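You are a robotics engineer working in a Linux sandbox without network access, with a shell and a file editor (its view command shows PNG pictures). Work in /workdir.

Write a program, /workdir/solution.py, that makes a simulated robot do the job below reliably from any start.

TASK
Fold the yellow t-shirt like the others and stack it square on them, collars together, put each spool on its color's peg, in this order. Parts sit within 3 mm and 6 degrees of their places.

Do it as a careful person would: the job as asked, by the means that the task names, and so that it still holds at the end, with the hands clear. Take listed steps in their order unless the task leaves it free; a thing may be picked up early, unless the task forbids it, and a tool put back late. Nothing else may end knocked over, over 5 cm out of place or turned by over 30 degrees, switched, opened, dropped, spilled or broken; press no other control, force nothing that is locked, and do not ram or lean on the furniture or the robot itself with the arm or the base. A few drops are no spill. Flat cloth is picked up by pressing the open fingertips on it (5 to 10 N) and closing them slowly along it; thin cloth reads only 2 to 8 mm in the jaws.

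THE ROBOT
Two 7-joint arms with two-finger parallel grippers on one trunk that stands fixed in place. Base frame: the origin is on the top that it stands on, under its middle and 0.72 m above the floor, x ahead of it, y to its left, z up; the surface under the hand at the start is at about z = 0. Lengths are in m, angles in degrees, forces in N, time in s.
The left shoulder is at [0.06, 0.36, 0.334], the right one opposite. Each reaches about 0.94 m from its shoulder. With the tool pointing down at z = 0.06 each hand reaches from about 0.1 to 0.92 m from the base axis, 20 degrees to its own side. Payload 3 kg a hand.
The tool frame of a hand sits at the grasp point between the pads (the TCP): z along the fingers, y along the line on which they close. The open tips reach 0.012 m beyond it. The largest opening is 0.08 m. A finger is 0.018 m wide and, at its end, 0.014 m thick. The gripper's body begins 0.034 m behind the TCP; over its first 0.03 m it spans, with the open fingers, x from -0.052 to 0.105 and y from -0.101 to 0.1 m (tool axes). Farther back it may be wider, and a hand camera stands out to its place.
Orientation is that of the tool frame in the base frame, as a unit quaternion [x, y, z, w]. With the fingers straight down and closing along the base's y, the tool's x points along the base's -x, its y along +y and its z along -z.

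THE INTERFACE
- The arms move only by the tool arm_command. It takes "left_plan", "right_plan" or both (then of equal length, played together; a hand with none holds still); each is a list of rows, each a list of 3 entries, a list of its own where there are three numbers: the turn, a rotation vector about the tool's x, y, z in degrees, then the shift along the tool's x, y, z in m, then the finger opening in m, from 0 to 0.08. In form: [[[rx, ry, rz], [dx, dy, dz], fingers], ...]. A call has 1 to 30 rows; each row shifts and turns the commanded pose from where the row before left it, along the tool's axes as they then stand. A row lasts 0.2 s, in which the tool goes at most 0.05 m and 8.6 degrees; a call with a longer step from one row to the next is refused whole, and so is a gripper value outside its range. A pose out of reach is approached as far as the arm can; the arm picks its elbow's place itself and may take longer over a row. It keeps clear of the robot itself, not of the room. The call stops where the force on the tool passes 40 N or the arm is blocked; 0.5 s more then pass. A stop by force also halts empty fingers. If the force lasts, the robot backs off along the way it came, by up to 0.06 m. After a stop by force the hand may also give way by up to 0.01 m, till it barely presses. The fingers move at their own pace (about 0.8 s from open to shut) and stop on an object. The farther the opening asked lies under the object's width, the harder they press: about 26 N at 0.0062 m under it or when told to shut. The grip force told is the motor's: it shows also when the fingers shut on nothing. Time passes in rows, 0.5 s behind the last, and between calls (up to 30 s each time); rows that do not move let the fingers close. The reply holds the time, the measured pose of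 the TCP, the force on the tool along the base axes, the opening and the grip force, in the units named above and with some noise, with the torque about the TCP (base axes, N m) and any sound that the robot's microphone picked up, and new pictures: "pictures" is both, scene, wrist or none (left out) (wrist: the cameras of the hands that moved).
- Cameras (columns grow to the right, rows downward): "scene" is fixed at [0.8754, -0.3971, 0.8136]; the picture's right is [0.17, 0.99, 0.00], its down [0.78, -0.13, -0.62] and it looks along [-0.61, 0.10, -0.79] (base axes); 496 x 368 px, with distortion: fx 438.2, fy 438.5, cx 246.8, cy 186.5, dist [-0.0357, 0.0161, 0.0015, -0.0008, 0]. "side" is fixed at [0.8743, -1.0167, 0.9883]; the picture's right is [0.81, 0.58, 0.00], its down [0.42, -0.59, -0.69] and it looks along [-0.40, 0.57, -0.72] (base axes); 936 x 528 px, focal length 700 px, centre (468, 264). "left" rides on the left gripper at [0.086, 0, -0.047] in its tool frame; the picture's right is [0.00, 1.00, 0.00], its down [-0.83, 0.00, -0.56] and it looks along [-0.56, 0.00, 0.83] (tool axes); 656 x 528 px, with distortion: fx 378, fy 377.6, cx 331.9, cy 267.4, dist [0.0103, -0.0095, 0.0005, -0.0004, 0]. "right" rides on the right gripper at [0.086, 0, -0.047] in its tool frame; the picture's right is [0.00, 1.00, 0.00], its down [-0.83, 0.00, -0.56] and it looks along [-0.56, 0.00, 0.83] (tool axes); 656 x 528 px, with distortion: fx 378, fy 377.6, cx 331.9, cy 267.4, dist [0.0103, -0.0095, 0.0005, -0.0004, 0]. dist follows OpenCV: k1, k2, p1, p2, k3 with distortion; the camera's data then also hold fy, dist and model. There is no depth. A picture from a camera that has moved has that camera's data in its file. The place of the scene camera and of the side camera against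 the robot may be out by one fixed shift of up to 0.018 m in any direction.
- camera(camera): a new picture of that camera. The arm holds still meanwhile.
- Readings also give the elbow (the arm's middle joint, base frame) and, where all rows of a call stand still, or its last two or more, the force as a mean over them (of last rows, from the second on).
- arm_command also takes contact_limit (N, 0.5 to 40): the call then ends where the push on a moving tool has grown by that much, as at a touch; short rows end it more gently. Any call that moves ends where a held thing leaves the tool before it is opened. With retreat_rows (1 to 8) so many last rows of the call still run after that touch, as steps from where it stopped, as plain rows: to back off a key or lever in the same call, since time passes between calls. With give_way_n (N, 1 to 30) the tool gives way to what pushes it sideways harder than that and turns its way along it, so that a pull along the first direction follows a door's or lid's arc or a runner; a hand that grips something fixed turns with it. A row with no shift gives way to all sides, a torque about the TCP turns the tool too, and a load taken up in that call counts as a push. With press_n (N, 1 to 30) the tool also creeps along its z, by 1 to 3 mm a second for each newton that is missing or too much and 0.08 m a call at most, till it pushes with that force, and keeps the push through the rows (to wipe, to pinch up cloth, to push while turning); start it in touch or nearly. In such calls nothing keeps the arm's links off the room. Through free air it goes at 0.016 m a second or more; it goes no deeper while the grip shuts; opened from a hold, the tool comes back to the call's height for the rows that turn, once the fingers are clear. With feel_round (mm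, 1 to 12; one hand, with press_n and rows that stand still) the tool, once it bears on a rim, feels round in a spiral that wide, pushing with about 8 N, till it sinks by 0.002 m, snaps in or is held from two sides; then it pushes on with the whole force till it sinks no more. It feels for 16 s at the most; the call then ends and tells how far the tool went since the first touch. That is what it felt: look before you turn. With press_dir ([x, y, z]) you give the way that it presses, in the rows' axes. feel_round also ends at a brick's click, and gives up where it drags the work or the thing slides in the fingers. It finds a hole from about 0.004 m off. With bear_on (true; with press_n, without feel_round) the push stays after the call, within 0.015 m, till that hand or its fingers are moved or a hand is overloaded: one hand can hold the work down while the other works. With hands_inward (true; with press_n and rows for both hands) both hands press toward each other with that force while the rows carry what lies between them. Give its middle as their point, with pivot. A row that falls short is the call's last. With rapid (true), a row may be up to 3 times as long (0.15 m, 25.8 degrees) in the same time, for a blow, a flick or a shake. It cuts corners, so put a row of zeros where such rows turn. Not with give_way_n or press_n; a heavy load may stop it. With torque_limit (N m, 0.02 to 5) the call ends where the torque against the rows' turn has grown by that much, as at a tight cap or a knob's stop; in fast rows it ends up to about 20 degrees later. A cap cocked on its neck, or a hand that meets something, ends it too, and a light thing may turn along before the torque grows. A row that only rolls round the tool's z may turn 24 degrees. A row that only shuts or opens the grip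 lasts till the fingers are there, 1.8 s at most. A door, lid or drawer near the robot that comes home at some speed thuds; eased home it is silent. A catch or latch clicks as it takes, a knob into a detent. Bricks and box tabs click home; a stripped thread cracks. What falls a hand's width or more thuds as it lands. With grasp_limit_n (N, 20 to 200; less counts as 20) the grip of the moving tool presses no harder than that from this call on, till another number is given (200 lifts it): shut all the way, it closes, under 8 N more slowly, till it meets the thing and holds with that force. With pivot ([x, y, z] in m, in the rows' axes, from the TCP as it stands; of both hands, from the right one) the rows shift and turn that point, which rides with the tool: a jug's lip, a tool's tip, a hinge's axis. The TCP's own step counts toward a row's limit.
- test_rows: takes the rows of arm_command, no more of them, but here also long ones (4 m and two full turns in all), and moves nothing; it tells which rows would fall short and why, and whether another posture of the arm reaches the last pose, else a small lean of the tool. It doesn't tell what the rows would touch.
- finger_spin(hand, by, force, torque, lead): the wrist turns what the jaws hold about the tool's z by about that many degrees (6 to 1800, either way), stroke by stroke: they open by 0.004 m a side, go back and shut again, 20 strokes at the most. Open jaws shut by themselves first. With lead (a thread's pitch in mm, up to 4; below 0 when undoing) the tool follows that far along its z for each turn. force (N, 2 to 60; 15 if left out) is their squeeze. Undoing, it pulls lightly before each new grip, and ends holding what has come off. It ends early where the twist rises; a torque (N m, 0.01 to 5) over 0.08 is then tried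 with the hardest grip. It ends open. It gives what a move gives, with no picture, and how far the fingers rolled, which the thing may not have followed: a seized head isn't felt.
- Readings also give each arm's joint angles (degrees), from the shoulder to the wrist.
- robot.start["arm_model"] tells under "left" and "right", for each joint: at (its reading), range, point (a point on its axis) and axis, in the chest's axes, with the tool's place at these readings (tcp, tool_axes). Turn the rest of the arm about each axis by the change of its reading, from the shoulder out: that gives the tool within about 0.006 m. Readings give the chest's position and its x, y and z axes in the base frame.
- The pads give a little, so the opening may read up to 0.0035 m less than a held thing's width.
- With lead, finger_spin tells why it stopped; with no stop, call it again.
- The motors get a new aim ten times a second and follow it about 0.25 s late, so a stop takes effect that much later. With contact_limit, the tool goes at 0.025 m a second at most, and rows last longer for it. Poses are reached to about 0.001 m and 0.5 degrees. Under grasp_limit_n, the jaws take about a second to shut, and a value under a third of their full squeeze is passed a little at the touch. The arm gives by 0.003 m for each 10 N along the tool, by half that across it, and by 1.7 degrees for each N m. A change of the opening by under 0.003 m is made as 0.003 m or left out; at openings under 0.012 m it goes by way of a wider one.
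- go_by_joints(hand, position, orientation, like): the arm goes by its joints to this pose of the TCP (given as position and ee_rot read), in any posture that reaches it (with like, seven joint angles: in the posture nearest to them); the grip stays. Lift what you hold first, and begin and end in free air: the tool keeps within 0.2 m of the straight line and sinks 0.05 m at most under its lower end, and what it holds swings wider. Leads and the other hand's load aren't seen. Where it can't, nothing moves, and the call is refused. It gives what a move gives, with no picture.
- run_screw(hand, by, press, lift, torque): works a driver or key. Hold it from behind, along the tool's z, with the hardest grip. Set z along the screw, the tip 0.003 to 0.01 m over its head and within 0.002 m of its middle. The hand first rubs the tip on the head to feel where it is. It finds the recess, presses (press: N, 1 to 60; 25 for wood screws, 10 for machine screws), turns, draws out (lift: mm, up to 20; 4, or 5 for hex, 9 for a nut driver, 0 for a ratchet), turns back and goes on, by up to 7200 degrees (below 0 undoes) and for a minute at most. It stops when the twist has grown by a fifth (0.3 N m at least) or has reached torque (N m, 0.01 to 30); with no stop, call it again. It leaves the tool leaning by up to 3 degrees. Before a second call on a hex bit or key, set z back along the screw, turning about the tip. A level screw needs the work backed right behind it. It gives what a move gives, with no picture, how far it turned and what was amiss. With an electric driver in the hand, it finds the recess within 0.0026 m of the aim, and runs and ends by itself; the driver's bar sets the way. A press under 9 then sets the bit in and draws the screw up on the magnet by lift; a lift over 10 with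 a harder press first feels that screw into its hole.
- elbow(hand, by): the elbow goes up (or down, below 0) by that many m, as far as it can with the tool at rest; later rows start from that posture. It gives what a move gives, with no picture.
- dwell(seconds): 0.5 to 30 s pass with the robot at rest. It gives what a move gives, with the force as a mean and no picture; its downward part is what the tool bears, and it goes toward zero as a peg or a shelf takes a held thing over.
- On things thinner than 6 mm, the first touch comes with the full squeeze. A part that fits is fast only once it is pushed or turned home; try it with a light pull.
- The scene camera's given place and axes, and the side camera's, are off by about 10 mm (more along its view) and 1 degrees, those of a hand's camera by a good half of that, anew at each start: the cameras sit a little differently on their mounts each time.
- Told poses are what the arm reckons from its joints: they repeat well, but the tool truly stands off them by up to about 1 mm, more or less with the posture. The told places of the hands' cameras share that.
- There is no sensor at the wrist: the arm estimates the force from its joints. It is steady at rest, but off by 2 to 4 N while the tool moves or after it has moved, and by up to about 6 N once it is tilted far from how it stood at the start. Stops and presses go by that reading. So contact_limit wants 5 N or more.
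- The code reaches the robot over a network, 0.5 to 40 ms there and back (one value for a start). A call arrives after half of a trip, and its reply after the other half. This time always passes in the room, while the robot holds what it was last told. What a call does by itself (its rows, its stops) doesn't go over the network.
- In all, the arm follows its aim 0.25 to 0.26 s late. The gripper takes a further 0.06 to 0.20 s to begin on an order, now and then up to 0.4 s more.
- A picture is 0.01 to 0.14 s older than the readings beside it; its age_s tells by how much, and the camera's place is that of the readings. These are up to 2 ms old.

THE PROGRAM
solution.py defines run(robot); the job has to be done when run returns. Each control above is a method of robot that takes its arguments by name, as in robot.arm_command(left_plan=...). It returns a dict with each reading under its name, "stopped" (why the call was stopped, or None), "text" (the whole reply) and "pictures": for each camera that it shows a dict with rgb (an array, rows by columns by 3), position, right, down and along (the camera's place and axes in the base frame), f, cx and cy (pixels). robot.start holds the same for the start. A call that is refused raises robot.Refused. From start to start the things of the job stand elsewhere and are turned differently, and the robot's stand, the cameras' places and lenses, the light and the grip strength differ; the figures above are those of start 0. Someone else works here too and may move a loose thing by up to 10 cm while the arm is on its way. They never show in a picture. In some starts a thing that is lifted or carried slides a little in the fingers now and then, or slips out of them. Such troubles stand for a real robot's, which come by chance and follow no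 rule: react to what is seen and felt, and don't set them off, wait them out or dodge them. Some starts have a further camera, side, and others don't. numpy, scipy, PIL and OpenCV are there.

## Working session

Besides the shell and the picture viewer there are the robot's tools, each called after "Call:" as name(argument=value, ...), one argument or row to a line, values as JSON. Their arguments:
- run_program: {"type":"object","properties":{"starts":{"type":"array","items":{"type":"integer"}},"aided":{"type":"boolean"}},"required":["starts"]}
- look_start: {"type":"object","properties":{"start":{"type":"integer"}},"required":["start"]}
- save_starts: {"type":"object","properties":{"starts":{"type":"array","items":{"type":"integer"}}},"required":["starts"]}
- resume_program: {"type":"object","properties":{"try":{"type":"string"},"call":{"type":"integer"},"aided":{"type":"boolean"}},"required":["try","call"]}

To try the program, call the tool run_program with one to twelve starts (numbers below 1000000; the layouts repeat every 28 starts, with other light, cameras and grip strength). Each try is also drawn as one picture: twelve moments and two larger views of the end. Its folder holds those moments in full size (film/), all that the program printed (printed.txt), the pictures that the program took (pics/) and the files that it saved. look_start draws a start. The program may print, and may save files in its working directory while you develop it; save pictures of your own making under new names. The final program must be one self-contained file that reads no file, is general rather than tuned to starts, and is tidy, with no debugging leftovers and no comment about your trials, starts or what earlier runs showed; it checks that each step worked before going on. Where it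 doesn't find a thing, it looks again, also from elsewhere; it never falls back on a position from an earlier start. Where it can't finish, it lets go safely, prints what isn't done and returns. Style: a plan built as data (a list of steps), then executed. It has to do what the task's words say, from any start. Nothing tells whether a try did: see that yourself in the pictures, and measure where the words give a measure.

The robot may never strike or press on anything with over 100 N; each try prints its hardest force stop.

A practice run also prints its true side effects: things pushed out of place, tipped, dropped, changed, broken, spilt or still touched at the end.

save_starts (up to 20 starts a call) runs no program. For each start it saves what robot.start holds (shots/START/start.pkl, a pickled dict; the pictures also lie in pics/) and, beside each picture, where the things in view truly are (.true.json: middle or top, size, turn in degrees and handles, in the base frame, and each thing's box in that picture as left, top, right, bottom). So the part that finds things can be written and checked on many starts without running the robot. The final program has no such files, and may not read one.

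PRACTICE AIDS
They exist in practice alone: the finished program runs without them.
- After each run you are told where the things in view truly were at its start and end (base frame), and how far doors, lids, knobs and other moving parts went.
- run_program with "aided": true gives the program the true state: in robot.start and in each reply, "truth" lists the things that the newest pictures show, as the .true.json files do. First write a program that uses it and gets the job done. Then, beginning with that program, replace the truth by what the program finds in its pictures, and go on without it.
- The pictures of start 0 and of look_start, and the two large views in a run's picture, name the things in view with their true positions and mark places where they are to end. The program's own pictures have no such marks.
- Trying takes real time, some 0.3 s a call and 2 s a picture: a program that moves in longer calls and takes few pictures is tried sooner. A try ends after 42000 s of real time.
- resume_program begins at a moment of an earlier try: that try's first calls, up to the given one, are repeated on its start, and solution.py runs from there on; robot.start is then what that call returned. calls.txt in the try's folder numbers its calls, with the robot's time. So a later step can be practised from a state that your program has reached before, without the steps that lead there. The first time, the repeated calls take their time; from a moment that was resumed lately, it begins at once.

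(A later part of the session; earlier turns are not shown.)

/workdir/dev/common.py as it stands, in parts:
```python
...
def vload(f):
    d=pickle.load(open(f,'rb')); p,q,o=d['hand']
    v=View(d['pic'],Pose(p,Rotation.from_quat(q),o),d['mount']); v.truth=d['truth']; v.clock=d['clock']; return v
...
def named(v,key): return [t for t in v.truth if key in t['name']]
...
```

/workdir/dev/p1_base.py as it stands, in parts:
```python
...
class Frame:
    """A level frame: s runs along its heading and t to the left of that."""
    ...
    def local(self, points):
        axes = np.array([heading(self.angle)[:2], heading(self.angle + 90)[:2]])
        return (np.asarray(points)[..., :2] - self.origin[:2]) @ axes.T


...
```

```bash
cd /workdir; cat dev/p7_spools.py; cat dev/t_pk2.py dev/t_b4.py dev/common.py; cat dev/piles.py
```

```text
# ---------------------------------------------------------------- spools

RIGHT_SHOULDER = np.array([0.06, -0.36, 0.334])
SPOOL_PITCH = 30.0          # leaning the fingers back lets the right hand reach the pegs close to its shoulder
SPOOL_OPENING = 0.044
GRIP_DEPTH = 0.007          # the TCP's depth under a standing spool's top
SAFE_HEIGHT = 0.085         # of the TCP: below it the hand goes down only by feel
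CARRY_HEIGHT = 0.113        # of the TCP: a carried spool's foot then clears the spools on the pegs
TIPPING_PITCHES = (-24.0, 62.0)     # a lying spool that is taken at the first stands on its foot at the second


def box(*spans):
    """Points throughout a box, close enough together that nothing 0.02 thick fits between them."""
    return np.array(list(itertools.product(*(np.linspace(a, b, math.ceil((b - a) / 0.012) + 1) for a, b in spans))))


HAND_SHAPE = np.vstack([box((-0.024, 0.024), (-0.1, 0.1), (-0.1, -0.034)),          # the body, in the tool frame
                        box((-0.052, -0.03), (-0.021, 0.021), (-0.09, -0.045)),     # the box on its back
                        box((0.065, 0.105), (-0.022, 0.022), (-0.07, -0.034)),      # the camera
                        box((-0.045, 0.045), (-0.09, 0.045), (-0.15, -0.105))])     # the wrist


def bearing(point):
    """The heading of a point from the right shoulder."""
    return math.degrees(math.atan2(point[1] - RIGHT_SHOULDER[1], point[0] - RIGHT_SHOULDER[0]))


def board_middle(job):
    return np.mean([peg.foot for peg in job.pegs], axis=0)


def off_board(job, points):
    """How far points lie outside the board, which reaches a margin beyond its outer pegs."""
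    centre, size, angle = cv2.minAreaRect(np.float32([peg.foot[:2] for peg in job.pegs]))
    return (np.abs(Frame(np.array(centre), angle).local(points)) - np.divide(size, 2)).max(axis=-1) - BOARD_MARGIN


def floor_at(job, point):
    """The height of what lies under a point: the board or the table."""
    return BOARD_HEIGHT if off_board(job, point) < 0.004 else 0.0


def free_spot(job):
    """A clear place on the table for a spool, where the shirt lay."""
    spots = [at_height(job.middle + [x, y, 0], 0) for x in (0.05, 0.12) for y in (-0.04, 0.04, 0.12)]
    return max(spots, key=lambda spot: min([0.16] + [distance(spot, spool.middle) for spool in job.spools.values()]))


def measure_pegs(job):
    """Find the pegs; look from one place after another till there is one for each spool in view."""
    def overview(view):
        pegs = find_pegs(view, beside)
        if not pegs:
            raise NotSeen("no peg is in view")
        return pegs, len(spool_tops(view, beside, 0.0))

    rig, beside = job.rig, job.middle + [-0.05, -0.38, 0]
    rig.move({"left": [REST["left"]]})
    pegs, spools = rig.search("right", lookouts(beside, 0.4), overview)
    centre = np.mean([peg.foot for peg in pegs], axis=0)
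    for pose in lookouts(centre, 0.27):
        rig.attempt({"right": [pose]})
        pegs = max(find_pegs(rig.look("right"), centre), pegs, key=len)
        if len(pegs) >= spools:
            break
    job.pegs = sorted(pegs, key=lambda peg: peg.foot[0])


def follow_board(job, view):
    """The board is loose: move the pegs to where the view shows it now. Returns the empty pegs that it shows."""
    found, shown = find_pegs(view, board_middle(job)), {}
    for peg in job.pegs:
        unlike = [np.linalg.norm(tint(other.colour) - tint(peg.colour)) for other in found]
        if not peg.filled and min(unlike, default=1) < 0.35:
            shown[peg] = found[np.argmin(unlike)].foot
    if shown:
        was, now = np.array([peg.foot for peg in shown]), np.array(list(shown.values()))
        a, b = ((points - points.mean(axis=0)) @ [1, 1j, 0] for points in (was, now))
        turn = Rotation.from_rotvec(np.angle(np.vdot(a, b)) * UP)
        for peg in job.pegs:
            peg.foot = shown.get(peg, now.mean(axis=0) + turn.apply(peg.foot - was.mean(axis=0)))
    return shown


def standing_tops(job, view, centre, size=(0.6, 1.0)):
    """The tops of all upright spools in a view: on the table, on the board and on the pegs."""
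    return [top for floor in (0.0, BOARD_HEIGHT) for top in spool_tops(view, centre, floor, size) if floor_at(job, top) == floor]


def loose_spools(job, view, centre, size=(0.6, 1.0), lying=False):
    """The spools in a view that stand off the pegs, or those that lie."""
    tops = standing_tops(job, view, centre, size)
    if not lying:
        return [Spool(top - SPOOL_HEIGHT / 2 * UP) for top in tops if all(distance(top, peg.foot) > 0.012 for peg in job.pegs)]
    tops += [peg.foot + SPOOL_HEIGHT * UP for peg in job.pegs if peg.filled]
    return [spool for floor in (0.0, BOARD_HEIGHT) for spool in lying_spools(view, centre, floor, size, palest(job.pegs), tops)
            if floor_at(job, spool.middle) == floor]


def confirmed(sightings):
    """The spools that were sighted more than once in the same place."""
    spools = []
    for first, second in itertools.combinations(sightings, 2):
        if (distance(first.middle, second.middle) < (0.005 if first.angle is None else 0.012)
                and all(distance(first.middle, spool.middle) > 0.025 for spool in spools)):
            spools.append(first)
    return spools


def review_board(job):
    """Find the board again, and see which pegs bear a spool."""
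    def find(view):
        shown = follow_board(job, view)
        tops = spool_tops(view, board_middle(job), BOARD_HEIGHT)
        if not shown and not tops:
            raise NotSeen("the board is not in view")
        for peg in job.pegs:
            peg.filled |= peg not in shown and any(distance(top, peg.foot) < 0.008 for top in tops)

    job.rig.move({"left": [REST["left"]]})
    job.rig.search("right", lookouts(board_middle(job) + [0.02, 0, 0], 0.33), find)


def survey(job):
    """Find the loose spools, and tell by their thread which peg each belongs to."""
    review_board(job)
    rig, area = job.rig, at_height(board_middle(job), 0.02) + [0.17, 0, 0]
    wanted, centre = sum(not peg.filled for peg in job.pegs), area + [-0.11, 0.2, 0]
    poses = [overlooking(area + [0.02, 0, 0], 0.46)]
    poses += [aimed_at(area + [0.01, 0, 0], 0.38, down(0, 28, roll)) for roll in (30, -30)]
    poses += [overlooking(area + [x, y, 0], 0.38) for x, y in
              ((-0.1, -0.08), (-0.14, 0.08), (0, 0.26), (-0.16, 0.32), (-0.14, 0.46), (0, 0.5))]
    views, upright, lying = [], [], []
    job.spools = {}
    for pose in poses:
        if len(job.spools) == wanted:
            break
        rig.attempt({"right": [pose]})
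        views.append(rig.look("right"))
        upright += loose_spools(job, views[-1], centre)
        if len(views) >= 3:
            spools = confirmed(upright)
            if len(spools) < wanted:
                lying += [loose_spools(job, view, centre, lying=True) for view in views[len(lying):]]
                spools += confirmed(sum(lying, []))
            threads = {spool: np.concatenate([spool.thread(view, spools) for view in views]) for spool in spools}
            spools = [spool for spool in spools if len(threads[spool]) > 100]
            matches = match_colours([np.median(threads[spool], axis=0) for spool in spools], job.pegs)
            job.spools = {peg: spools[index] for peg, index in matches.items()}


def clearance(job, pose, spools):
    """How near the hand at that pose comes to the table, the board, a peg or one of the spools."""
    fingers = [(x, side * (pose.opening / 2 + y), z) for x in (-0.009, 0, 0.009) for side in (-1, 1)
               for y, z in ((0, TIP), (0.007, TIP), (0.014, TIP), (0, -0.006), (0.015, -0.006), (0.026, -0.025))]
    points = pose.position + pose.rotation.apply(np.vstack([fingers, HAND_SHAPE]))
    posts = [(peg.foot + SPOOL_HEIGHT * UP, SPOOL_RADIUS) if peg.filled else (at_height(peg.foot, PEG_HEIGHT), 0.011)
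             for peg in job.pegs]
    posts += [(spool.top + along * heading(spool.angle or 0), SPOOL_RADIUS) for spool in spools
              for along in ([0] if spool.angle is None else [-0.012, 0.012])]
    gaps = [np.maximum(np.linalg.norm((points - top)[:, :2], axis=1) - radius, points[:, 2] - top[2]) for top, radius in posts]
    return np.min(gaps + [points[:, 2], np.maximum(off_board(job, points), points[:, 2] - BOARD_HEIGHT)])


def alike(first, second):
    return (np.linalg.norm(first.position - second.position) < 0.008
            and (first.rotation.inv() * second.rotation).magnitude() < math.radians(17))


def best_pose(job, poses, enough):
    """Of the poses that the hand can come down to, the first with enough room round it, else the roomiest."""
    poses = [pose for pose in poses if not any(alike(pose, missed) for missed in job.missed_grips)]
    room = [min(clearance(job, pose, job.spools.values()), enough) for pose in poses]
    for index in np.argsort(np.negative(room), kind="stable")[:40]:
        if room[index] > 0 and job.rig.can_follow({"right": [lifted(poses[index], 0.13), poses[index]]}):
            return poses[index]
    raise Blocked("the hand has no room there, or cannot reach it")


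def upright_grips(position):
    """The poses that hold a standing spool at a position, the least turned first."""
    yaws = sorted(range(-100, 101, 10), key=lambda yaw: abs(yaw + 21))
    return [Pose(position, down(yaw, SPOOL_PITCH), SPOOL_OPENING) for yaw in yaws if abs(yaw - bearing(position)) < 100]


def check_grip(rig):
    if rig.pose("right").opening < 0.02:
        raise StepFailed("the spool is not in the fingers")


def grasp(job, grip, spool):
    """Come down on a spool, grip it and lift it; returns where its middle is in the tool frame."""
    rig = job.rig
    trouble = (rig.attempt({"right": [lifted(grip, SAFE_HEIGHT)]})
               or rig.attempt({"right": [grip]}, step=0.002, contact_limit=10))
    if trouble:
        job.missed_grips.append(grip)
        raise StepFailed(trouble)
    rig.move({"right": [Pose(opening=grip.opening - 0.01), Pose(opening=0.0), Pose()]})
    check_grip(rig)
    hand = rig.pose("right")
    rig.move({"right": [Pose(at_height(hand.position, CARRY_HEIGHT))]}, step=0.03)
    return hand.rotation.inv().apply(spool.middle - hand.position) * [1, 0, 1]


def carry_to(rig, point, rotations):
    """Carry the held spool over a point, keeping well out from the shoulder, and turn it through the rotations."""
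    here, height = rig.pose("right").position, CARRY_HEIGHT + 0.01
    outward = max(0.0, 0.35 - distance(here, RIGHT_SHOULDER)) * heading(bearing(here))
    path = [Pose(at_height(here, height)), Pose(at_height(here + outward, height))]
    rig.move({"right": path + [Pose(at_height(point, height), rotation) for rotation in rotations]}, step=0.03)
    check_grip(rig)


def set_down(rig, z):
    """Lower the held spool till it touches, the TCP to z at most; let it go and draw the hand back."""
    rig.attempt({"right": [Pose(at_height(rig.pose("right").position, z))]}, contact_limit=7)
    hand = rig.pose("right")
    back = hand.position - 0.03 * hand.rotation.apply([0, 0, 1])
    rig.move({"right": [Pose(opening=hand.opening + 0.014), Pose(), Pose(), Pose(), Pose(back), Pose(back + 0.1 * UP),
                        Pose(rotation=down(0, SPOOL_PITCH))]}, step=0.03)


def lying_grips(spool):
    """The poses that take a lying spool: those that can tip it up, and others, across it or by its ends."""
    def turned(turns):
        facing = bearing(spool.middle)
        offsets = [(spool.angle + turn - facing + 180) % 360 - 180 for turn in turns]
        return [facing + offset for offset in sorted(offsets, key=abs) if abs(offset) < 105]

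    place, rolls = spool.middle + 0.006 * UP, (0, 12, -12, 22, -22)
    tipping = [Pose(place - 0.009 * heading(yaw), down(yaw, TIPPING_PITCHES[0], roll), SPOOL_OPENING)
               for roll in rolls[:3] for yaw in turned((0, 180))]
    across = [Pose(place + along * heading(yaw), down(yaw, pitch, roll), 0.04) for along in (0, 0.012, -0.012, 0.018, -0.018)
              for roll in rolls for pitch in (0, 20, -20, 35) for yaw in turned((0, 180))]
    ends = [Pose(place + along * heading(yaw), down(yaw, pitch), 0.054) for along in (0, 0.005, -0.005)
            for pitch in (0, 20, -20, 35) for yaw in turned((90, -90))]
    return tipping, across + ends


def move_lying_spool(job, peg):
    """Take a lying spool to a free spot; stand it up there if there was room for a grip that allows it."""
    def nearest(view):
        near = loose_spools(job, view, rough.middle, (0.1, 0.1), lying=True)
        if not near:
            raise NotSeen("the lying spool is no longer where it was")
        return min(near, key=lambda spool: distance(spool.middle, rough.middle))

    rig, rough = job.rig, job.spools.pop(peg)
    views = lookouts(rough.middle, 0.25)
    rig.unwind("right", views[0])
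    spool = rig.search("right", views, nearest)
    tipping, others = lying_grips(spool)
    grip, spot = best_pose(job, tipping + others, 0.003), free_spot(job)
    rig.move({"right": [lifted(grip, 0.13)]})
    hold = grasp(job, grip, spool)
    if any(grip is pose for pose in tipping):
        moved = Spool(at_height(spot, SPOOL_HEIGHT / 2))
        rotations = [down(bearing(spot), pitch) for pitch in (0, TIPPING_PITCHES[1])]
    else:
        turn = bearing(spot) - bearing(spool.middle)
        moved = Spool(at_height(spot, SPOOL_RADIUS), spool.angle + turn)
        rotations = [Rotation.from_rotvec(turn * UP, degrees=True) * grip.rotation]
    goal = moved.middle - rotations[-1].apply(hold)
    carry_to(rig, goal, rotations)
    set_down(rig, goal[2] - 0.003)
    job.spools[peg] = moved


def pick_spool(job, peg):
    """Grip the peg's standing spool and lift it; returns where its middle is in the tool frame."""
    rig, expected = job.rig, job.spools.pop(peg)
    grip = best_pose(job, upright_grips(expected.top - GRIP_DEPTH * UP), 0.008)
    rig.move({"right": [lifted(grip, 0.13), lifted(grip, SAFE_HEIGHT)]})
    seen = loose_spools(job, rig.look("right"), expected.middle, (0.2, 0.2))
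    seen.sort(key=lambda spool: distance(spool.middle, expected.middle))
    if not seen or distance(seen[0].middle, expected.middle) > 0.018:
        raise NotSeen("the spool no longer stands where it did")
    grip.position = seen[0].top - GRIP_DEPTH * UP
    if clearance(job, grip, seen[1:]) < 0:
        raise StepFailed("another spool has come in the way")
    return grasp(job, grip, seen[0])


def seat_spool(job, peg, hold):
    """Bring the held spool over its peg from the board's front, lower it home and let go."""
    rig = job.rig
    seat = replace(best_pose(job, upright_grips(peg.foot + (SPOOL_HEIGHT - GRIP_DEPTH) * UP), 0.008), opening=None)
    front = np.array([max(other.foot[0] for other in job.pegs) + 0.07, peg.foot[1], CARRY_HEIGHT])
    aside = at_height(peg.foot - 0.03 * seat.rotation.apply([1, 0, 0]), CARRY_HEIGHT)
    rig.move({"right": [Pose(front, seat.rotation), Pose(aside)]}, step=0.025)
    if peg not in follow_board(job, rig.look("right")) or distance(peg.foot, seat.position) > 0.02:
        raise NotSeen("the peg is no longer where it was")
    check_grip(rig)
    seat.position = peg.foot + SPOOL_HEIGHT / 2 * UP - seat.rotation.apply(hold)
    rig.move({"right": [raised(seat, 0.055), raised(seat, 0.046)]}, step=0.02)
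    rig.attempt({"right": [raised(seat, 0.003)]}, contact_limit=6)
    for width in (2, 5):
        if rig.pose("right").position[2] > seat.position[2] + 0.02:
            rig.attempt({"right": [Pose()] * 10}, press_n=8, feel_round=width, press_dir=seat.rotation.inv().apply(-UP).tolist())
    if rig.pose("right").position[2] > seat.position[2] + 0.02:
        raise StepFailed("the spool does not go on the peg")
    rig.move({"right": [Pose(opening=0.04), Pose(), rig.shifted("right", 0.06 * UP)]}, step=0.03)
    if not any(distance(top, peg.foot) < 0.012 for top in spool_tops(rig.look("right"), peg.foot, BOARD_HEIGHT, (0.06, 0.06))):
        raise StepFailed("the spool does not sit on the peg")
    peg.filled = True


def put_on_peg(job, peg):
    if peg not in job.spools:
        survey(job)
    if peg.filled:
        return
    if peg not in job.spools:
        raise Blocked("the spool is nowhere to be seen")
    for _ in range(2):
        if job.spools[peg].angle is not None:
            move_lying_spool(job, peg)
    if job.spools[peg].angle is not None:
        raise StepFailed("the spool could not be stood up")
    seat_spool(job, peg, pick_spool(job, peg))


def put_spool_away(job):
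    """After a failure: set a spool that is still held down on the table, and forget where the spools were."""
    rig, spot, hand = job.rig, free_spot(job), job.rig.pose("right")
    job.spools = {}
    if rig.asked["right"] < 0.02 < hand.opening:
        turn = Rotation.from_rotvec((bearing(spot) - bearing(hand.position)) * UP, degrees=True)
        rig.attempt({"right": [Pose(at_height(hand.position, 0.18))]})
        rig.unwind("right", Pose(at_height(spot, 0.18), turn * hand.rotation))
        set_down(rig, SPOOL_RADIUS)
    rest_hands(job)
# t_pk2.py RUN [starts]: strip before, packet after (unaided runs; pile from the layout's saved truth)
from common import *
import re
sys.path.insert(0,'/workdir')
import json
from piles import PILES
def pile_of(s,L):
    if s in PILES: x,y,a=PILES[s]; return Frame(np.array([x,y,0]),a-90)
    m=re.search(r'#PILE.*?array\(\[([^\]]*)\]\), angle=(?:np.float64\()?([-\d.]+)',L); return Frame(np.array(eval(m.group(1))),float(m.group(2)))
run=sys.argv[1]; S=list(map(int,sys.argv[2:])) or sorted(int(d.split('start')[1]) for d in glob.glob(f'/workdir/runs/{run}_start*')); ims=[]
for s in S:
    d=f'/workdir/runs/{run}_start{s}'; V=[vload(f) for f in sorted(glob.glob(d+'/v*l.pkl'))]
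    f=pile_of(s,open(d+'/log.txt').read()); k=max(i for i,v in enumerate(V) if v.position[2]>.48); st=V[k]; v=V[k+1]
    ss,tt=np.mgrid[-150:160:1,-140:140:1]*.001
    im=v.sample(f.point(ss[...,None],tt[...,None],0.058))[0].copy()
    P=lambda s_,t_:(int((t_+.14)/.001),int((s_+.15)/.001))
    cv2.rectangle(im,P(-.1145,-.0945),P(.1145,.0945),(255,0,0),1); cv2.putText(im,str(s),(5,20),0,.7,(255,255,255),2)
    o=yellow_outline(v,f.origin,.058,(.5,.5)); lo,hi=o.bounds(f)
    c=yellow_outline(st,np.array([.365,-.05,0])).centre
    sp=Plan(st,[.365,c[1]],(.496,.224),.004,.0016).rgb
    ims.append(np.hstack([sp,im]))
    L=open(d+'/log.txt').read(); st_log=L[L.index('#STEP lay'):L.index('#STEP have')] if '#STEP have' in L else ''
    gaps=re.findall(r'gap=(0\.00\d+)',st_log)
    print(s,'s %.3f %.3f t %.3f %.3f'%(lo[0]+.1145,hi[0]-.1145,lo[1]+.0945,hi[1]-.0945),'w',[round(float(np.ptp(o.across(f,x))),3) for x in(-.06,0,.08)],[g[4:] for g in gaps])
while len(ims)%4: ims.append(0*ims[0])
cv2.imwrite('../pics/a.png',np.vstack([np.hstack(ims[i:i+4]) for i in range(0,len(ims),4)])[...,::-1])
from common import *
for d in sorted(glob.glob('/workdir/runs/01[379]_start*')+glob.glob('/workdir/runs/020*')):
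    V=[vload(f) for f in sorted(glob.glob(d+'/v*l.pkl'))[-3:]]
    V=[v for v in V if v.truth and named(v,'blue t-shirt') and named(v,'yellow')]
    if not V: continue
    v=V[-1]; b=named(v,'blue t-shirt')[0]; y=named(v,'yellow')[0]; f=Frame(np.array(b['centre']),b['yaw']-90)
    if d.endswith('020_start6'): print(y); print(b)
    print(d[-11:],y['top_z'],round(y['centre'][2],3),(f.local(np.array(y['corners']))*1000).round().astype(int).tolist())
import pickle,glob,time,sys,os
for f in sorted(glob.glob('/workdir/dev/p[0-9]_*.py')): exec(open(f).read())
from vis0 import sheet
M=pickle.load(open('/workdir/dev/mounts.pkl','rb'))
S7=[0,2,3,4,9,11,13,18,22,25]
def raw(s,n,run='007'): return pickle.load(open(f'/workdir/runs/{run}_start{s}/{n}.pkl','rb'))
def view(s,n,h,run='007'):
    d=raw(s,n,run); l=d['last']
    return View(d['pic'],Pose(np.array(l[h+'_position']),Rotation.from_quat(l[h+'_ee_rot']),l[h+'_finger_gap']),M.get((s,h),np.zeros(6)))
def tr(s,n,key,run='007'): return [t for t in raw(s,n,run)['truth'] if key in t['name']]
def vload(f):
    d=pickle.load(open(f,'rb')); p,q,o=d['hand']
    v=View(d['pic'],Pose(p,Rotation.from_quat(q),o),d['mount']); v.truth=d['truth']; v.clock=d['clock']; return v
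def vs(run,s): return [vload(f) for f in sorted(glob.glob(f'/workdir/runs/{run}_start{s}/v*.pkl'))]
def named(v,key): return [t for t in v.truth if key in t['name']]
def heights(V,centre,size,zs,cell=0.001):
    sc=[]
    for z in zs:
        P=[Plan(v,centre,size,z,cell) for v in V]; W=[weave(p)*p.seen for p in P]
        n=0;t=0
        for i,j in itertools.combinations(range(len(V)),2):
            B=lambda x: cv2.GaussianBlur(x.astype(np.float32),(0,0),5)
            t=t+B(W[i]*W[j])/np.sqrt(B(W[i]**2)*B(W[j]**2)+1e-9)
        sc.append(t)
    return np.array(zs)[np.argmax(sc,0)]
def paint(h,lo,hi): return cv2.applyColorMap(np.clip((h-lo)/(hi-lo)*255,0,255).astype(np.uint8),cv2.COLORMAP_TURBO)[...,::-1]
PILES={32:(.406,.348,121),33:(.467,.276,90),37:(.364,.338,103),39:(.338,.342,85),41:(.334,.218,88),42:(.415,.347,90),44:(.421,.309,101),46:(.394,.262,66),48:(.385,.323,103),49:(.334,.243,113),51:(.357,.238,77),52:(.444,.344,78)}
```

```bash
cd /workdir; cd dev; python - <<'E'
s=open('piles.py').read()
s+="PILES.update({56:(.449,.257,111),57:(.453,.335,88),58:(.431,.284,113),59:(.359,.331,109),60:(.406,.348,121),64:(.47,.285,96),66:(.357,.335,97),73:(.364,.351,62),74:(.399,.258,68),77:(.334,.243,113),78:(.369,.363,95),81:(.371,.242,79)})\n"
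open('piles.py','w').write(s)
E
python t_pk2.py 028; ls ../runs/028_start60
```

```text
56 s -0.005 -0.008 t -0.011 0.003 w [0.196, 0.193, 0.181] ['84', '80', '84', '80', '80', '80', '80', '80', '80', '80']
57 s 0.007 0.000 t -0.015 -0.006 w [0.197, 0.187, 0.163] ['83', '96', '83', '93', '80', '93', '80', '93', '80', '90']
58 s 0.001 -0.007 t -0.000 -0.002 w [0.183, 0.172, 0.164] ['80', '83', '80', '83', '77', '83', '77', '80', '77', '80']
59 s -0.013 -0.015 t 0.014 0.005 w [0.178, 0.169, 0.16] ['73', '73', '73', '73', '69', '73', '69', '73', '69', '73']
60 s 0.016 0.014 t -0.003 -0.006 w [0.178, 0.18, 0.168] ['83', '88', '83', '88', '83', '86', '81', '86', '81', '83']
64 s 0.006 -0.007 t -0.005 0.013 w [0.201, 0.195, 0.165] ['83', '76', '83', '74', '81', '73', '81', '73', '80', '71']
66 s 0.000 -0.006 t -0.005 -0.008 w [0.184, 0.171, 0.156] ['79', '86', '79', '86', '79', '83', '79', '83', '79', '83']
73 s 0.008 -0.006 t 0.001 -0.004 w [0.179, 0.181, 0.171] ['81', '83', '81', '83', '80', '81', '78', '80', '78', '78']
74 s 0.012 0.000 t 0.003 -0.003 w [0.183, 0.18, 0.167] ['90', '87', '90', '87', '87', '84', '87', '84', '84', '81']
77 s -0.003 -0.007 t -0.007 -0.004 w [0.187, 0.176, 0.165] ['76', '87', '76', '87', '75', '85', '75', '84', '73', '81']
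78 s -0.002 -0.011 t 0.003 -0.002 w [0.182, 0.171, 0.166] ['84', '73', '83', '72', '80', '72', '80', '72', '80', '72']
81 s -0.010 -0.012 t 0.001 -0.003 w [0.181, 0.182, 0.171] ['80', '85', '78', '85', '78', '84', '78', '84', '78', '83']
calls.txt
film
film.png
log.txt
pics
printed.txt
solution.py
v000l.pkl
v001r.pkl
v002r.pkl
v003r.pkl
v004r.pkl
v005r.pkl
v006r.pkl
v007l.pkl
v008l.pkl
v009l.pkl
v010l.pkl
v011l.pkl
v012l.pkl
v013l.pkl
v014l.pkl
v015l.pkl
v016l.pkl
v017l.pkl
v018r.pkl
v019l.pkl
v020l.pkl
v021l.pkl
v022l.pkl
v023l.pkl
v024l.pkl
v025r.pkl
v026r.pkl
v027r.pkl
v028r.pkl
v029r.pkl
v030r.pkl
v031r.pkl
v032r.pkl
v033r.pkl
v034r.pkl
v035r.pkl
v036r.pkl
v037r.pkl
v038r.pkl
v039r.pkl
v040r.pkl
v041r.pkl
v042r.pkl
v043r.pkl
v044r.pkl
v045r.pkl
v046r.pkl
```

View /workdir/pics/a.png

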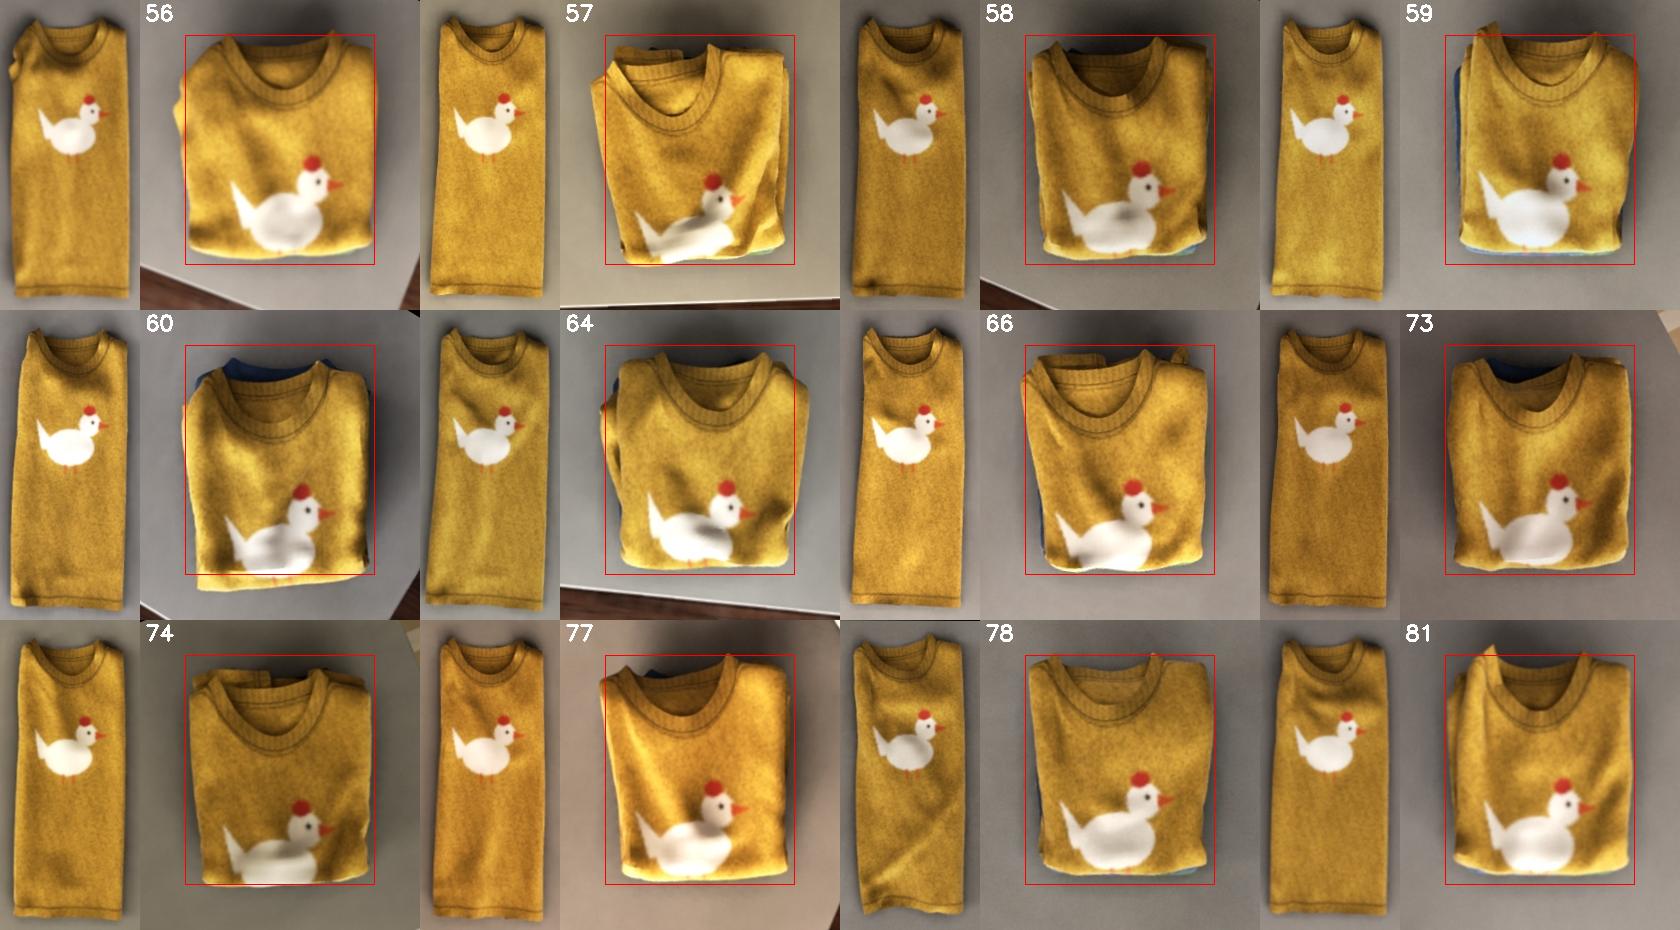

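```bash
cd /workdir/dev; cat > t_b4.py <<'E'
from common import *
for d in sorted(glob.glob('/workdir/runs/%s_start*'%sys.argv[1])):
    V=[vload(f) for f in sorted(glob.glob(d+'/v*l.pkl'))[-3:]]
    V=[v for v in V if v.truth and named(v,'blue t-shirt') and named(v,'yellow')]
    if not V: continue
    v=V[-1]; b=named(v,'blue t-shirt')[0]; y=named(v,'yellow')[0]; f=Frame(np.array(b['centre']),b['yaw']-90)
    if d.endswith('start60'): print(y); print(b)
    print(d[-11:],y['top_z'],round(y['centre'][2],3),(f.local(np.array(y['centre']))*1000).round().astype(int).tolist(),(f.local(np.array(y['corners']))*1000).round().astype(int).tolist())
E
python t_b4.py 028; for s in 64; do sed -n '/#STEP lay/,/#STEP have/p' ../runs/028_start$s/log.txt | cut -c1-330; done
```

```text
028_start56 0.079 0.054 [1, 1] [[-102, 92], [-97, -75], [98, -82], [88, 92]]
028_start57 0.081 0.054 [9, -3] [[-97, 84], [-104, -87], [110, -74], [92, 85]]
028_start58 0.078 0.055 [5, 2] [[-105, 88], [-90, -88], [104, -75], [93, 82]]
028_start59 0.078 0.055 [-1, 7] [[-89, 97], [-109, -73], [88, -81], [91, 82]]
{'name': 'yellow t-shirt', 'centre': [0.429, 0.359, 0.055], 'corners': [[0.293, 0.369, 0.066], [0.41, 0.235, 0.052], [0.561, 0.343, 0.05], [0.456, 0.478, 0.048]], 'top_z': 0.08, 'own_corners': [[0.37, 0.273, 0.051], [0.314, 0.329, 0.046], [0.417, 0.294, 0.052], [0.37, 0.38, 0.061]], 'lies_open': 0.26, 'neck': [0.345, 0.295, 0.049]}
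{'name': 'folded blue t-shirt', 'centre': [0.406, 0.348, 0.031], 'size': [0.189, 0.229, 0.021], 'yaw': 121.0, 'tilt': 0, 'foot_top_z': [0.021, 0.042]}
028_start60 0.08 0.055 [25, -2] [[-86, 76], [-55, -99], [130, -84], [110, 86]]
028_start64 0.084 0.056 [9, 5] [[-98, 89], [-96, -73], [101, -77], [97, 89]]
028_start66 0.078 0.055 [6, 1] [[-117, 60], [-102, -86], [104, -69], [93, 83]]
028_start73 0.089 0.057 [10, 1] [[-90, -81], [104, -80], [94, 86], [-102, 78]]
028_start74 0.079 0.054 [17, 0] [[-94, -91], [113, -76], [104, 83], [-91, 85]]
028_start77 0.076 0.055 [5, 1] [[-102, 81], [-88, -100], [103, -78], [95, 88]]
028_start78 0.084 0.059 [0, 6] [[-106, 83], [-100, -87], [92, -75], [91, 83]]
028_start81 0.092 0.055 [3, 2] [[-98, -83], [89, -89], [92, 88], [-94, 92]]
#STEP lay the shirt folded on the pile
t=136.2 v23 {} None | r [ 0.4706 -0.5007  0.2999] F=[-1.   0.2 -1.7] gap=0.0795 g=0 q=-20,-6,3,128,-6,77,-14
t=139.2 v23 {} None | l [ 0.4218 -0.0551  0.4517] F=[ 1.2 -1.1  1.8] gap=0.0797 g=0 q=12,12,34,87,12,100,47
t=144.5 v24 {} None | l [0.3792 0.1914 0.1805] F=[0.8 1.5 1.6] gap=0.0797 g=0 q=22,-17,-0,164,55,35,-118 r [ 0.3617 -0.2188  0.182 ] F=[ 0.1 -0.8 -0.7] gap=0.0795 g=0 q=26,-23,-8,170,53,32,-114
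t=148.4 v24 {} None | l [0.3732 0.0333 0.094 ] F=[1.4 1.4 0.6] gap=0.0797 g=0 q=155,-31,-114,155,26,-5,-86 r [ 0.3688 -0.0584  0.0952] F=[-0.4 -0.2 -1.2] gap=0.0795 g=0 q=45,10,1,149,96,19,-134
t=149.5 v24 {} None | l [0.3725 0.033  0.0245] F=[ 1.6 -0.4  2. ] gap=0.0797 g=0 q=164,-47,-122,148,46,-16,-112 r [ 0.369 -0.06   0.024] F=[-2.6  0.   0.7] gap=0.0795 g=0 q=45,23,0,142,112,21,-152
t=151.0 v24 {'press_n': 7.0} None | l [0.3723 0.0302 0.0201] F=[0.4 2.1 4. ] gap=0.0797 g=0 q=165,-48,-123,147,46,-16,-112 r [ 0.3696 -0.0565  0.0197] F=[-1.  -0.7  5.9] gap=0.0795 g=0 q=45,24,0,142,113,21,-153
t=151.7 v24 {'press_n': 7.0} a pose is out of reach | l [0.3724 0.0303 0.0199] F=[0.2 1.9 4.6] gap=0.0797 g=0 q=165,-48,-123,147,46,-16,-112 r [ 0.3696 -0.0565  0.0197] F=[-1.1 -0.7  5.8] gap=0.0795 g=0 q=45,24,0,142,113,21,-153
clock: 151.7
left_position: [0.3724, 0.0303, 0.0199]
left_ee_rot: [0.7, 0.666, -0.188, 0.177]
left_ft_force: [0.2, 1.9, 4.6]
left_ft_torque: [0.09, 0.2, 0.08]
left_finger_gap: 0.0797
left_grip_force: 0.0
left_joint angles: [164.7, -47.8, -122.7, 146.8, 45.5, -15.9, -112.2]
left_elbow: [0.333, 0.3619, 0.5131]
left hand out of reach, approached as far as the arm can: row 1 (row 1: joint 1 at its end (1 is at the shoulder); short by 0.0 m and 0.0 degrees)
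right_position: [0.3696, -0.0565, 0.0197]
right_ee_rot: [-0.668, 0.698, 0.177, 0.187]
right_ft_force: [-1.1, -0.7, 5.8]
right_ft_torque: [-0.11, 0.22, -0.38]
right_finger_gap: 0.0795
right_grip_force: 0.0
right_joint angles: [45.0, 24.0, 0.4, 141.5, 113.0, 21.0, -152.7]
right_elbow: [0.204, -0.215, 0.5889]
left joints allow a turn about the tool's z of: [0.0, -10.0]
right joints allow a turn about the tool's z of: [340.0, -60.0]
chest position: [-0.0, 0.0001, 0.334]
chest axes: [[1.0, 0.0, 0.0001], [0.0, 1.0, 0.0], [-0.0001, 0.0, 1.0]]
t=152.8 v24 {} None | l [0.3724 0.0303 0.0199] F=[0.3 1.9 4.5] gap=0.0797 g=0 q=165,-48,-123,147,46,-16,-112 r [ 0.3696 -0.0565  0.0197] F=[-1.  -0.9  5.9] gap=0.0795 g=0 q=45,24,0,142,113,21,-153
t=154.8 v24 {} None | l [0.3726 0.0296 0.199 ] F=[2.2 1.  0.1] gap=0.0797 g=0 q=105,-14,-60,155,40,16,-86 r [ 0.3694 -0.0563  0.1977] F=[-0.4  0.  -1.5] gap=0.0795 g=0 q=43,-10,2,156,63,22,-100
t=158.3 v24 {} None | r [ 0.4703 -0.4992  0.3   ] F=[0.5 0.7 2.1] gap=0.0795 g=0 q=23,-8,-38,128,-10,78,-11
t=161.9 v24 {} None | l [0.4503 0.3794 0.3197] F=[0.2 0.1 1.2] gap=0.0797 g=0 q=28,-16,-28,133,-7,81,4
t=162.7 v24 {} None | r [ 0.4701 -0.5006  0.3002] F=[0.6 1.3 1.9] gap=0.0795 g=0 q=22,-8,-38,128,-10,78,-10
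t=166.2 v24 {} None | l [ 0.4201 -0.055   0.4492] F=[ 0.9 -0.8  3.2] gap=0.0797 g=0 q=44,10,-2,88,17,101,43
t=171.6 v25 {} None | l [0.3783 0.19   0.1807] F=[1.1 2.3 1.3] gap=0.0797 g=0 q=63,-24,-45,167,30,25,-100 r [ 0.3595 -0.2198  0.1812] F=[-0.6 -0.9 -0.5] gap=0.0795 g=0 q=65,-40,-67,174,-18,22,-68
t=173.8 v25 {} None | l [0.372  0.0322 0.0948] F=[1.1 2.9 0.5] gap=0.0797 g=0 q=105,21,-57,146,97,36,-129 r [ 0.3689 -0.0598  0.0943] F=[ 1.8  1.2 -0.2] gap=0.0795 g=0 q=148,-30,-116,160,2,-10,-65
t=175.5 v25 {} None | l [0.3731 0.0304 0.0247] F=[-1.3  0.9 -0.5] gap=0.0797 g=0 q=98,37,-49,142,111,45,-137 r [ 0.3682 -0.0604  0.0241] F=[-0.3  0.6  2.2] gap=0.0795 g=0 q=164,-42,-134,156,3,-19,-71
t=177.0 v25 {'press_n': 7.0} None | l [0.3732 0.0273 0.0194] F=[1.3 2.4 5.4] gap=0.0798 g=0 q=97,38,-48,141,111,45,-137 r [ 0.3681 -0.0586  0.0204] F=[ 0.6 -0.3  1.9] gap=0.0795 g=0 q=165,-42,-134,155,4,-20,-72
t=178.5 v25 {'press_n': 7.0} None | l [0.373  0.0273 0.0192] F=[2.5 2.3 7.3] gap=0.0797 g=0 q=97,38,-48,141,111,45,-137 r [ 0.3682 -0.0575  0.0193] F=[-0.7 -1.3  6. ] gap=0.0795 g=0 q=164,-43,-133,155,8,-20,-76
t=181.9 v25 {'press_n': 7.0} stopped in row 5 (right hand): the held thing left the tool; the commanded pose is now the | l [0.3741 0.0269 0.0194] F=[1.2 2.2 2.2] gap=0.0115 g=4 q=97,38,-48,141,112,46,-138 r [ 0.3688 -0.0566  0.0196] F=[-0.4  0.5  3.9] gap=0.0106 g=3 q=164,-43,-132,155,8,-20,-76
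clock: 181.9
left_position: [0.3741, 0.0269, 0.0194]
left_ee_rot: [0.699, 0.666, -0.188, 0.18]
left_ft_force: [1.2, 2.2, 2.2]
left_mean force: [1.19, 1.13, 7.11]
left_ft_torque: [-0.29, 0.21, -0.22]
left_finger_gap: 0.0115
left_grip_force: 4.4
left_joint angles: [97.0, 37.7, -48.1, 140.8, 111.5, 45.5, -137.8]
left_elbow: [0.092, 0.1179, 0.5508]
right_position: [0.3688, -0.0566, 0.0196]
right_ee_rot: [-0.668, 0.698, 0.18, 0.186]
right_ft_force: [-0.4, 0.5, 3.9]
right_mean force: [0.44, -0.55, 7.86]
right_ft_torque: [-0.27, 0.14, -0.32]
right_finger_gap: 0.0106
right_grip_force: 3.4
right_joint angles: [164.3, -43.3, -132.3, 154.6, 8.4, -19.6, -76.2]
right_elbow: [0.3239, -0.3709, 0.526]
left joints allow a turn about the tool's z of: [70.0, -260.0]
right joints allow a turn about the tool's z of: [80.0, -130.0]
chest position: [-0.0, 0.0001, 0.334]
chest axes: [[1.0, 0.0, 0.0001], [0.0, 1.0, 0.0], [-0.0001, 0.0, 1.0]]
stopped in row 5 (right hand): the held thing left the tool; the commanded pose is now the measured one
t=183.4 v25 {} None | l [0.3741 0.0268 0.0218] F=[2.1 0.  1.4] gap=0.0083 g=25 q=97,37,-48,141,111,45,-138 r [ 0.3686 -0.0566  0.0222] F=[-0.9  1.1  0.9] gap=0.0076 g=22 q=164,-43,-132,155,8,-19,-76
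t=184.3 v25 {} None | l [0.374  0.0274 0.0517] F=[ 0.5  1.1 -0.8] gap=0.0083 g=26 q=100,31,-51,143,106,42,-135 r [ 0.3685 -0.0571  0.0515] F=[ 0.8  0.7 -2.4] gap=0.0074 g=21 q=159,-37,-126,157,9,-16,-73
t=186.6 v25 {} None | l [0.2754 0.0336 0.2632] F=[ 1.  -0.5  0.7] gap=0.0081 g=25 q=83,-30,-38,160,26,38,-59 r [ 0.2717 -0.0548  0.2631] F=[ 0.8  1.  -1.1] gap=0.0073 g=21 q=88,-42,-48,166,7,33,-42
#CAN True
t=190.4 v25 {} None | l [0.3475 0.3125 0.2619] F=[ 3.1  0.4 -1.9] gap=0.0081 g=26 q=42,-46,-52,161,-1,65,-72 r [0.356  0.2251 0.262 ] F=[-1.1  0.  -1.4] gap=0.0073 g=21 q=83,22,-30,107,56,57,-69
t=193.5 v25 {} None | l [0.5218 0.334  0.0757] F=[0.5 1.9 1.6] gap=0.0080 g=25 q=112,-36,-122,145,-0,19,-97 r [0.5318 0.2474 0.0759] F=[-0.4  0.8  2.9] gap=0.0071 g=21 q=69,56,-25,81,69,43,-91
t=201.0 v25 {} None | l [0.5866 0.3422 0.1573] F=[1.3 1.5 2.1] gap=0.0300 g=0 q=109,-31,-114,133,4,33,-95 r [0.5969 0.2539 0.1571] F=[ 0.   0.8 -1.7] gap=0.0302 g=0 q=64,57,-30,67,62,53,-82
t=203.9 v25 {} None | l [0.5119 0.4503 0.2312] F=[2.2 0.2 1.1] gap=0.0300 g=0 q=97,20,-108,141,26,48,-75 r [0.5498 0.1318 0.2313] F=[ 1.4  1.1 -1. ] gap=0.0302 g=0 q=86,45,-55,88,40,68,-21
#PILE Pile(frame=Frame(origin=array([0.47084243, 0.28375602, 0.        ]), angle=np.float64(7.0)), length=np.float64(0.21842797800389968), width=np.float64(0.1805391216597156), height=np.float64(0.036000000000000004))
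#STEP have the shirt square on the pile
```

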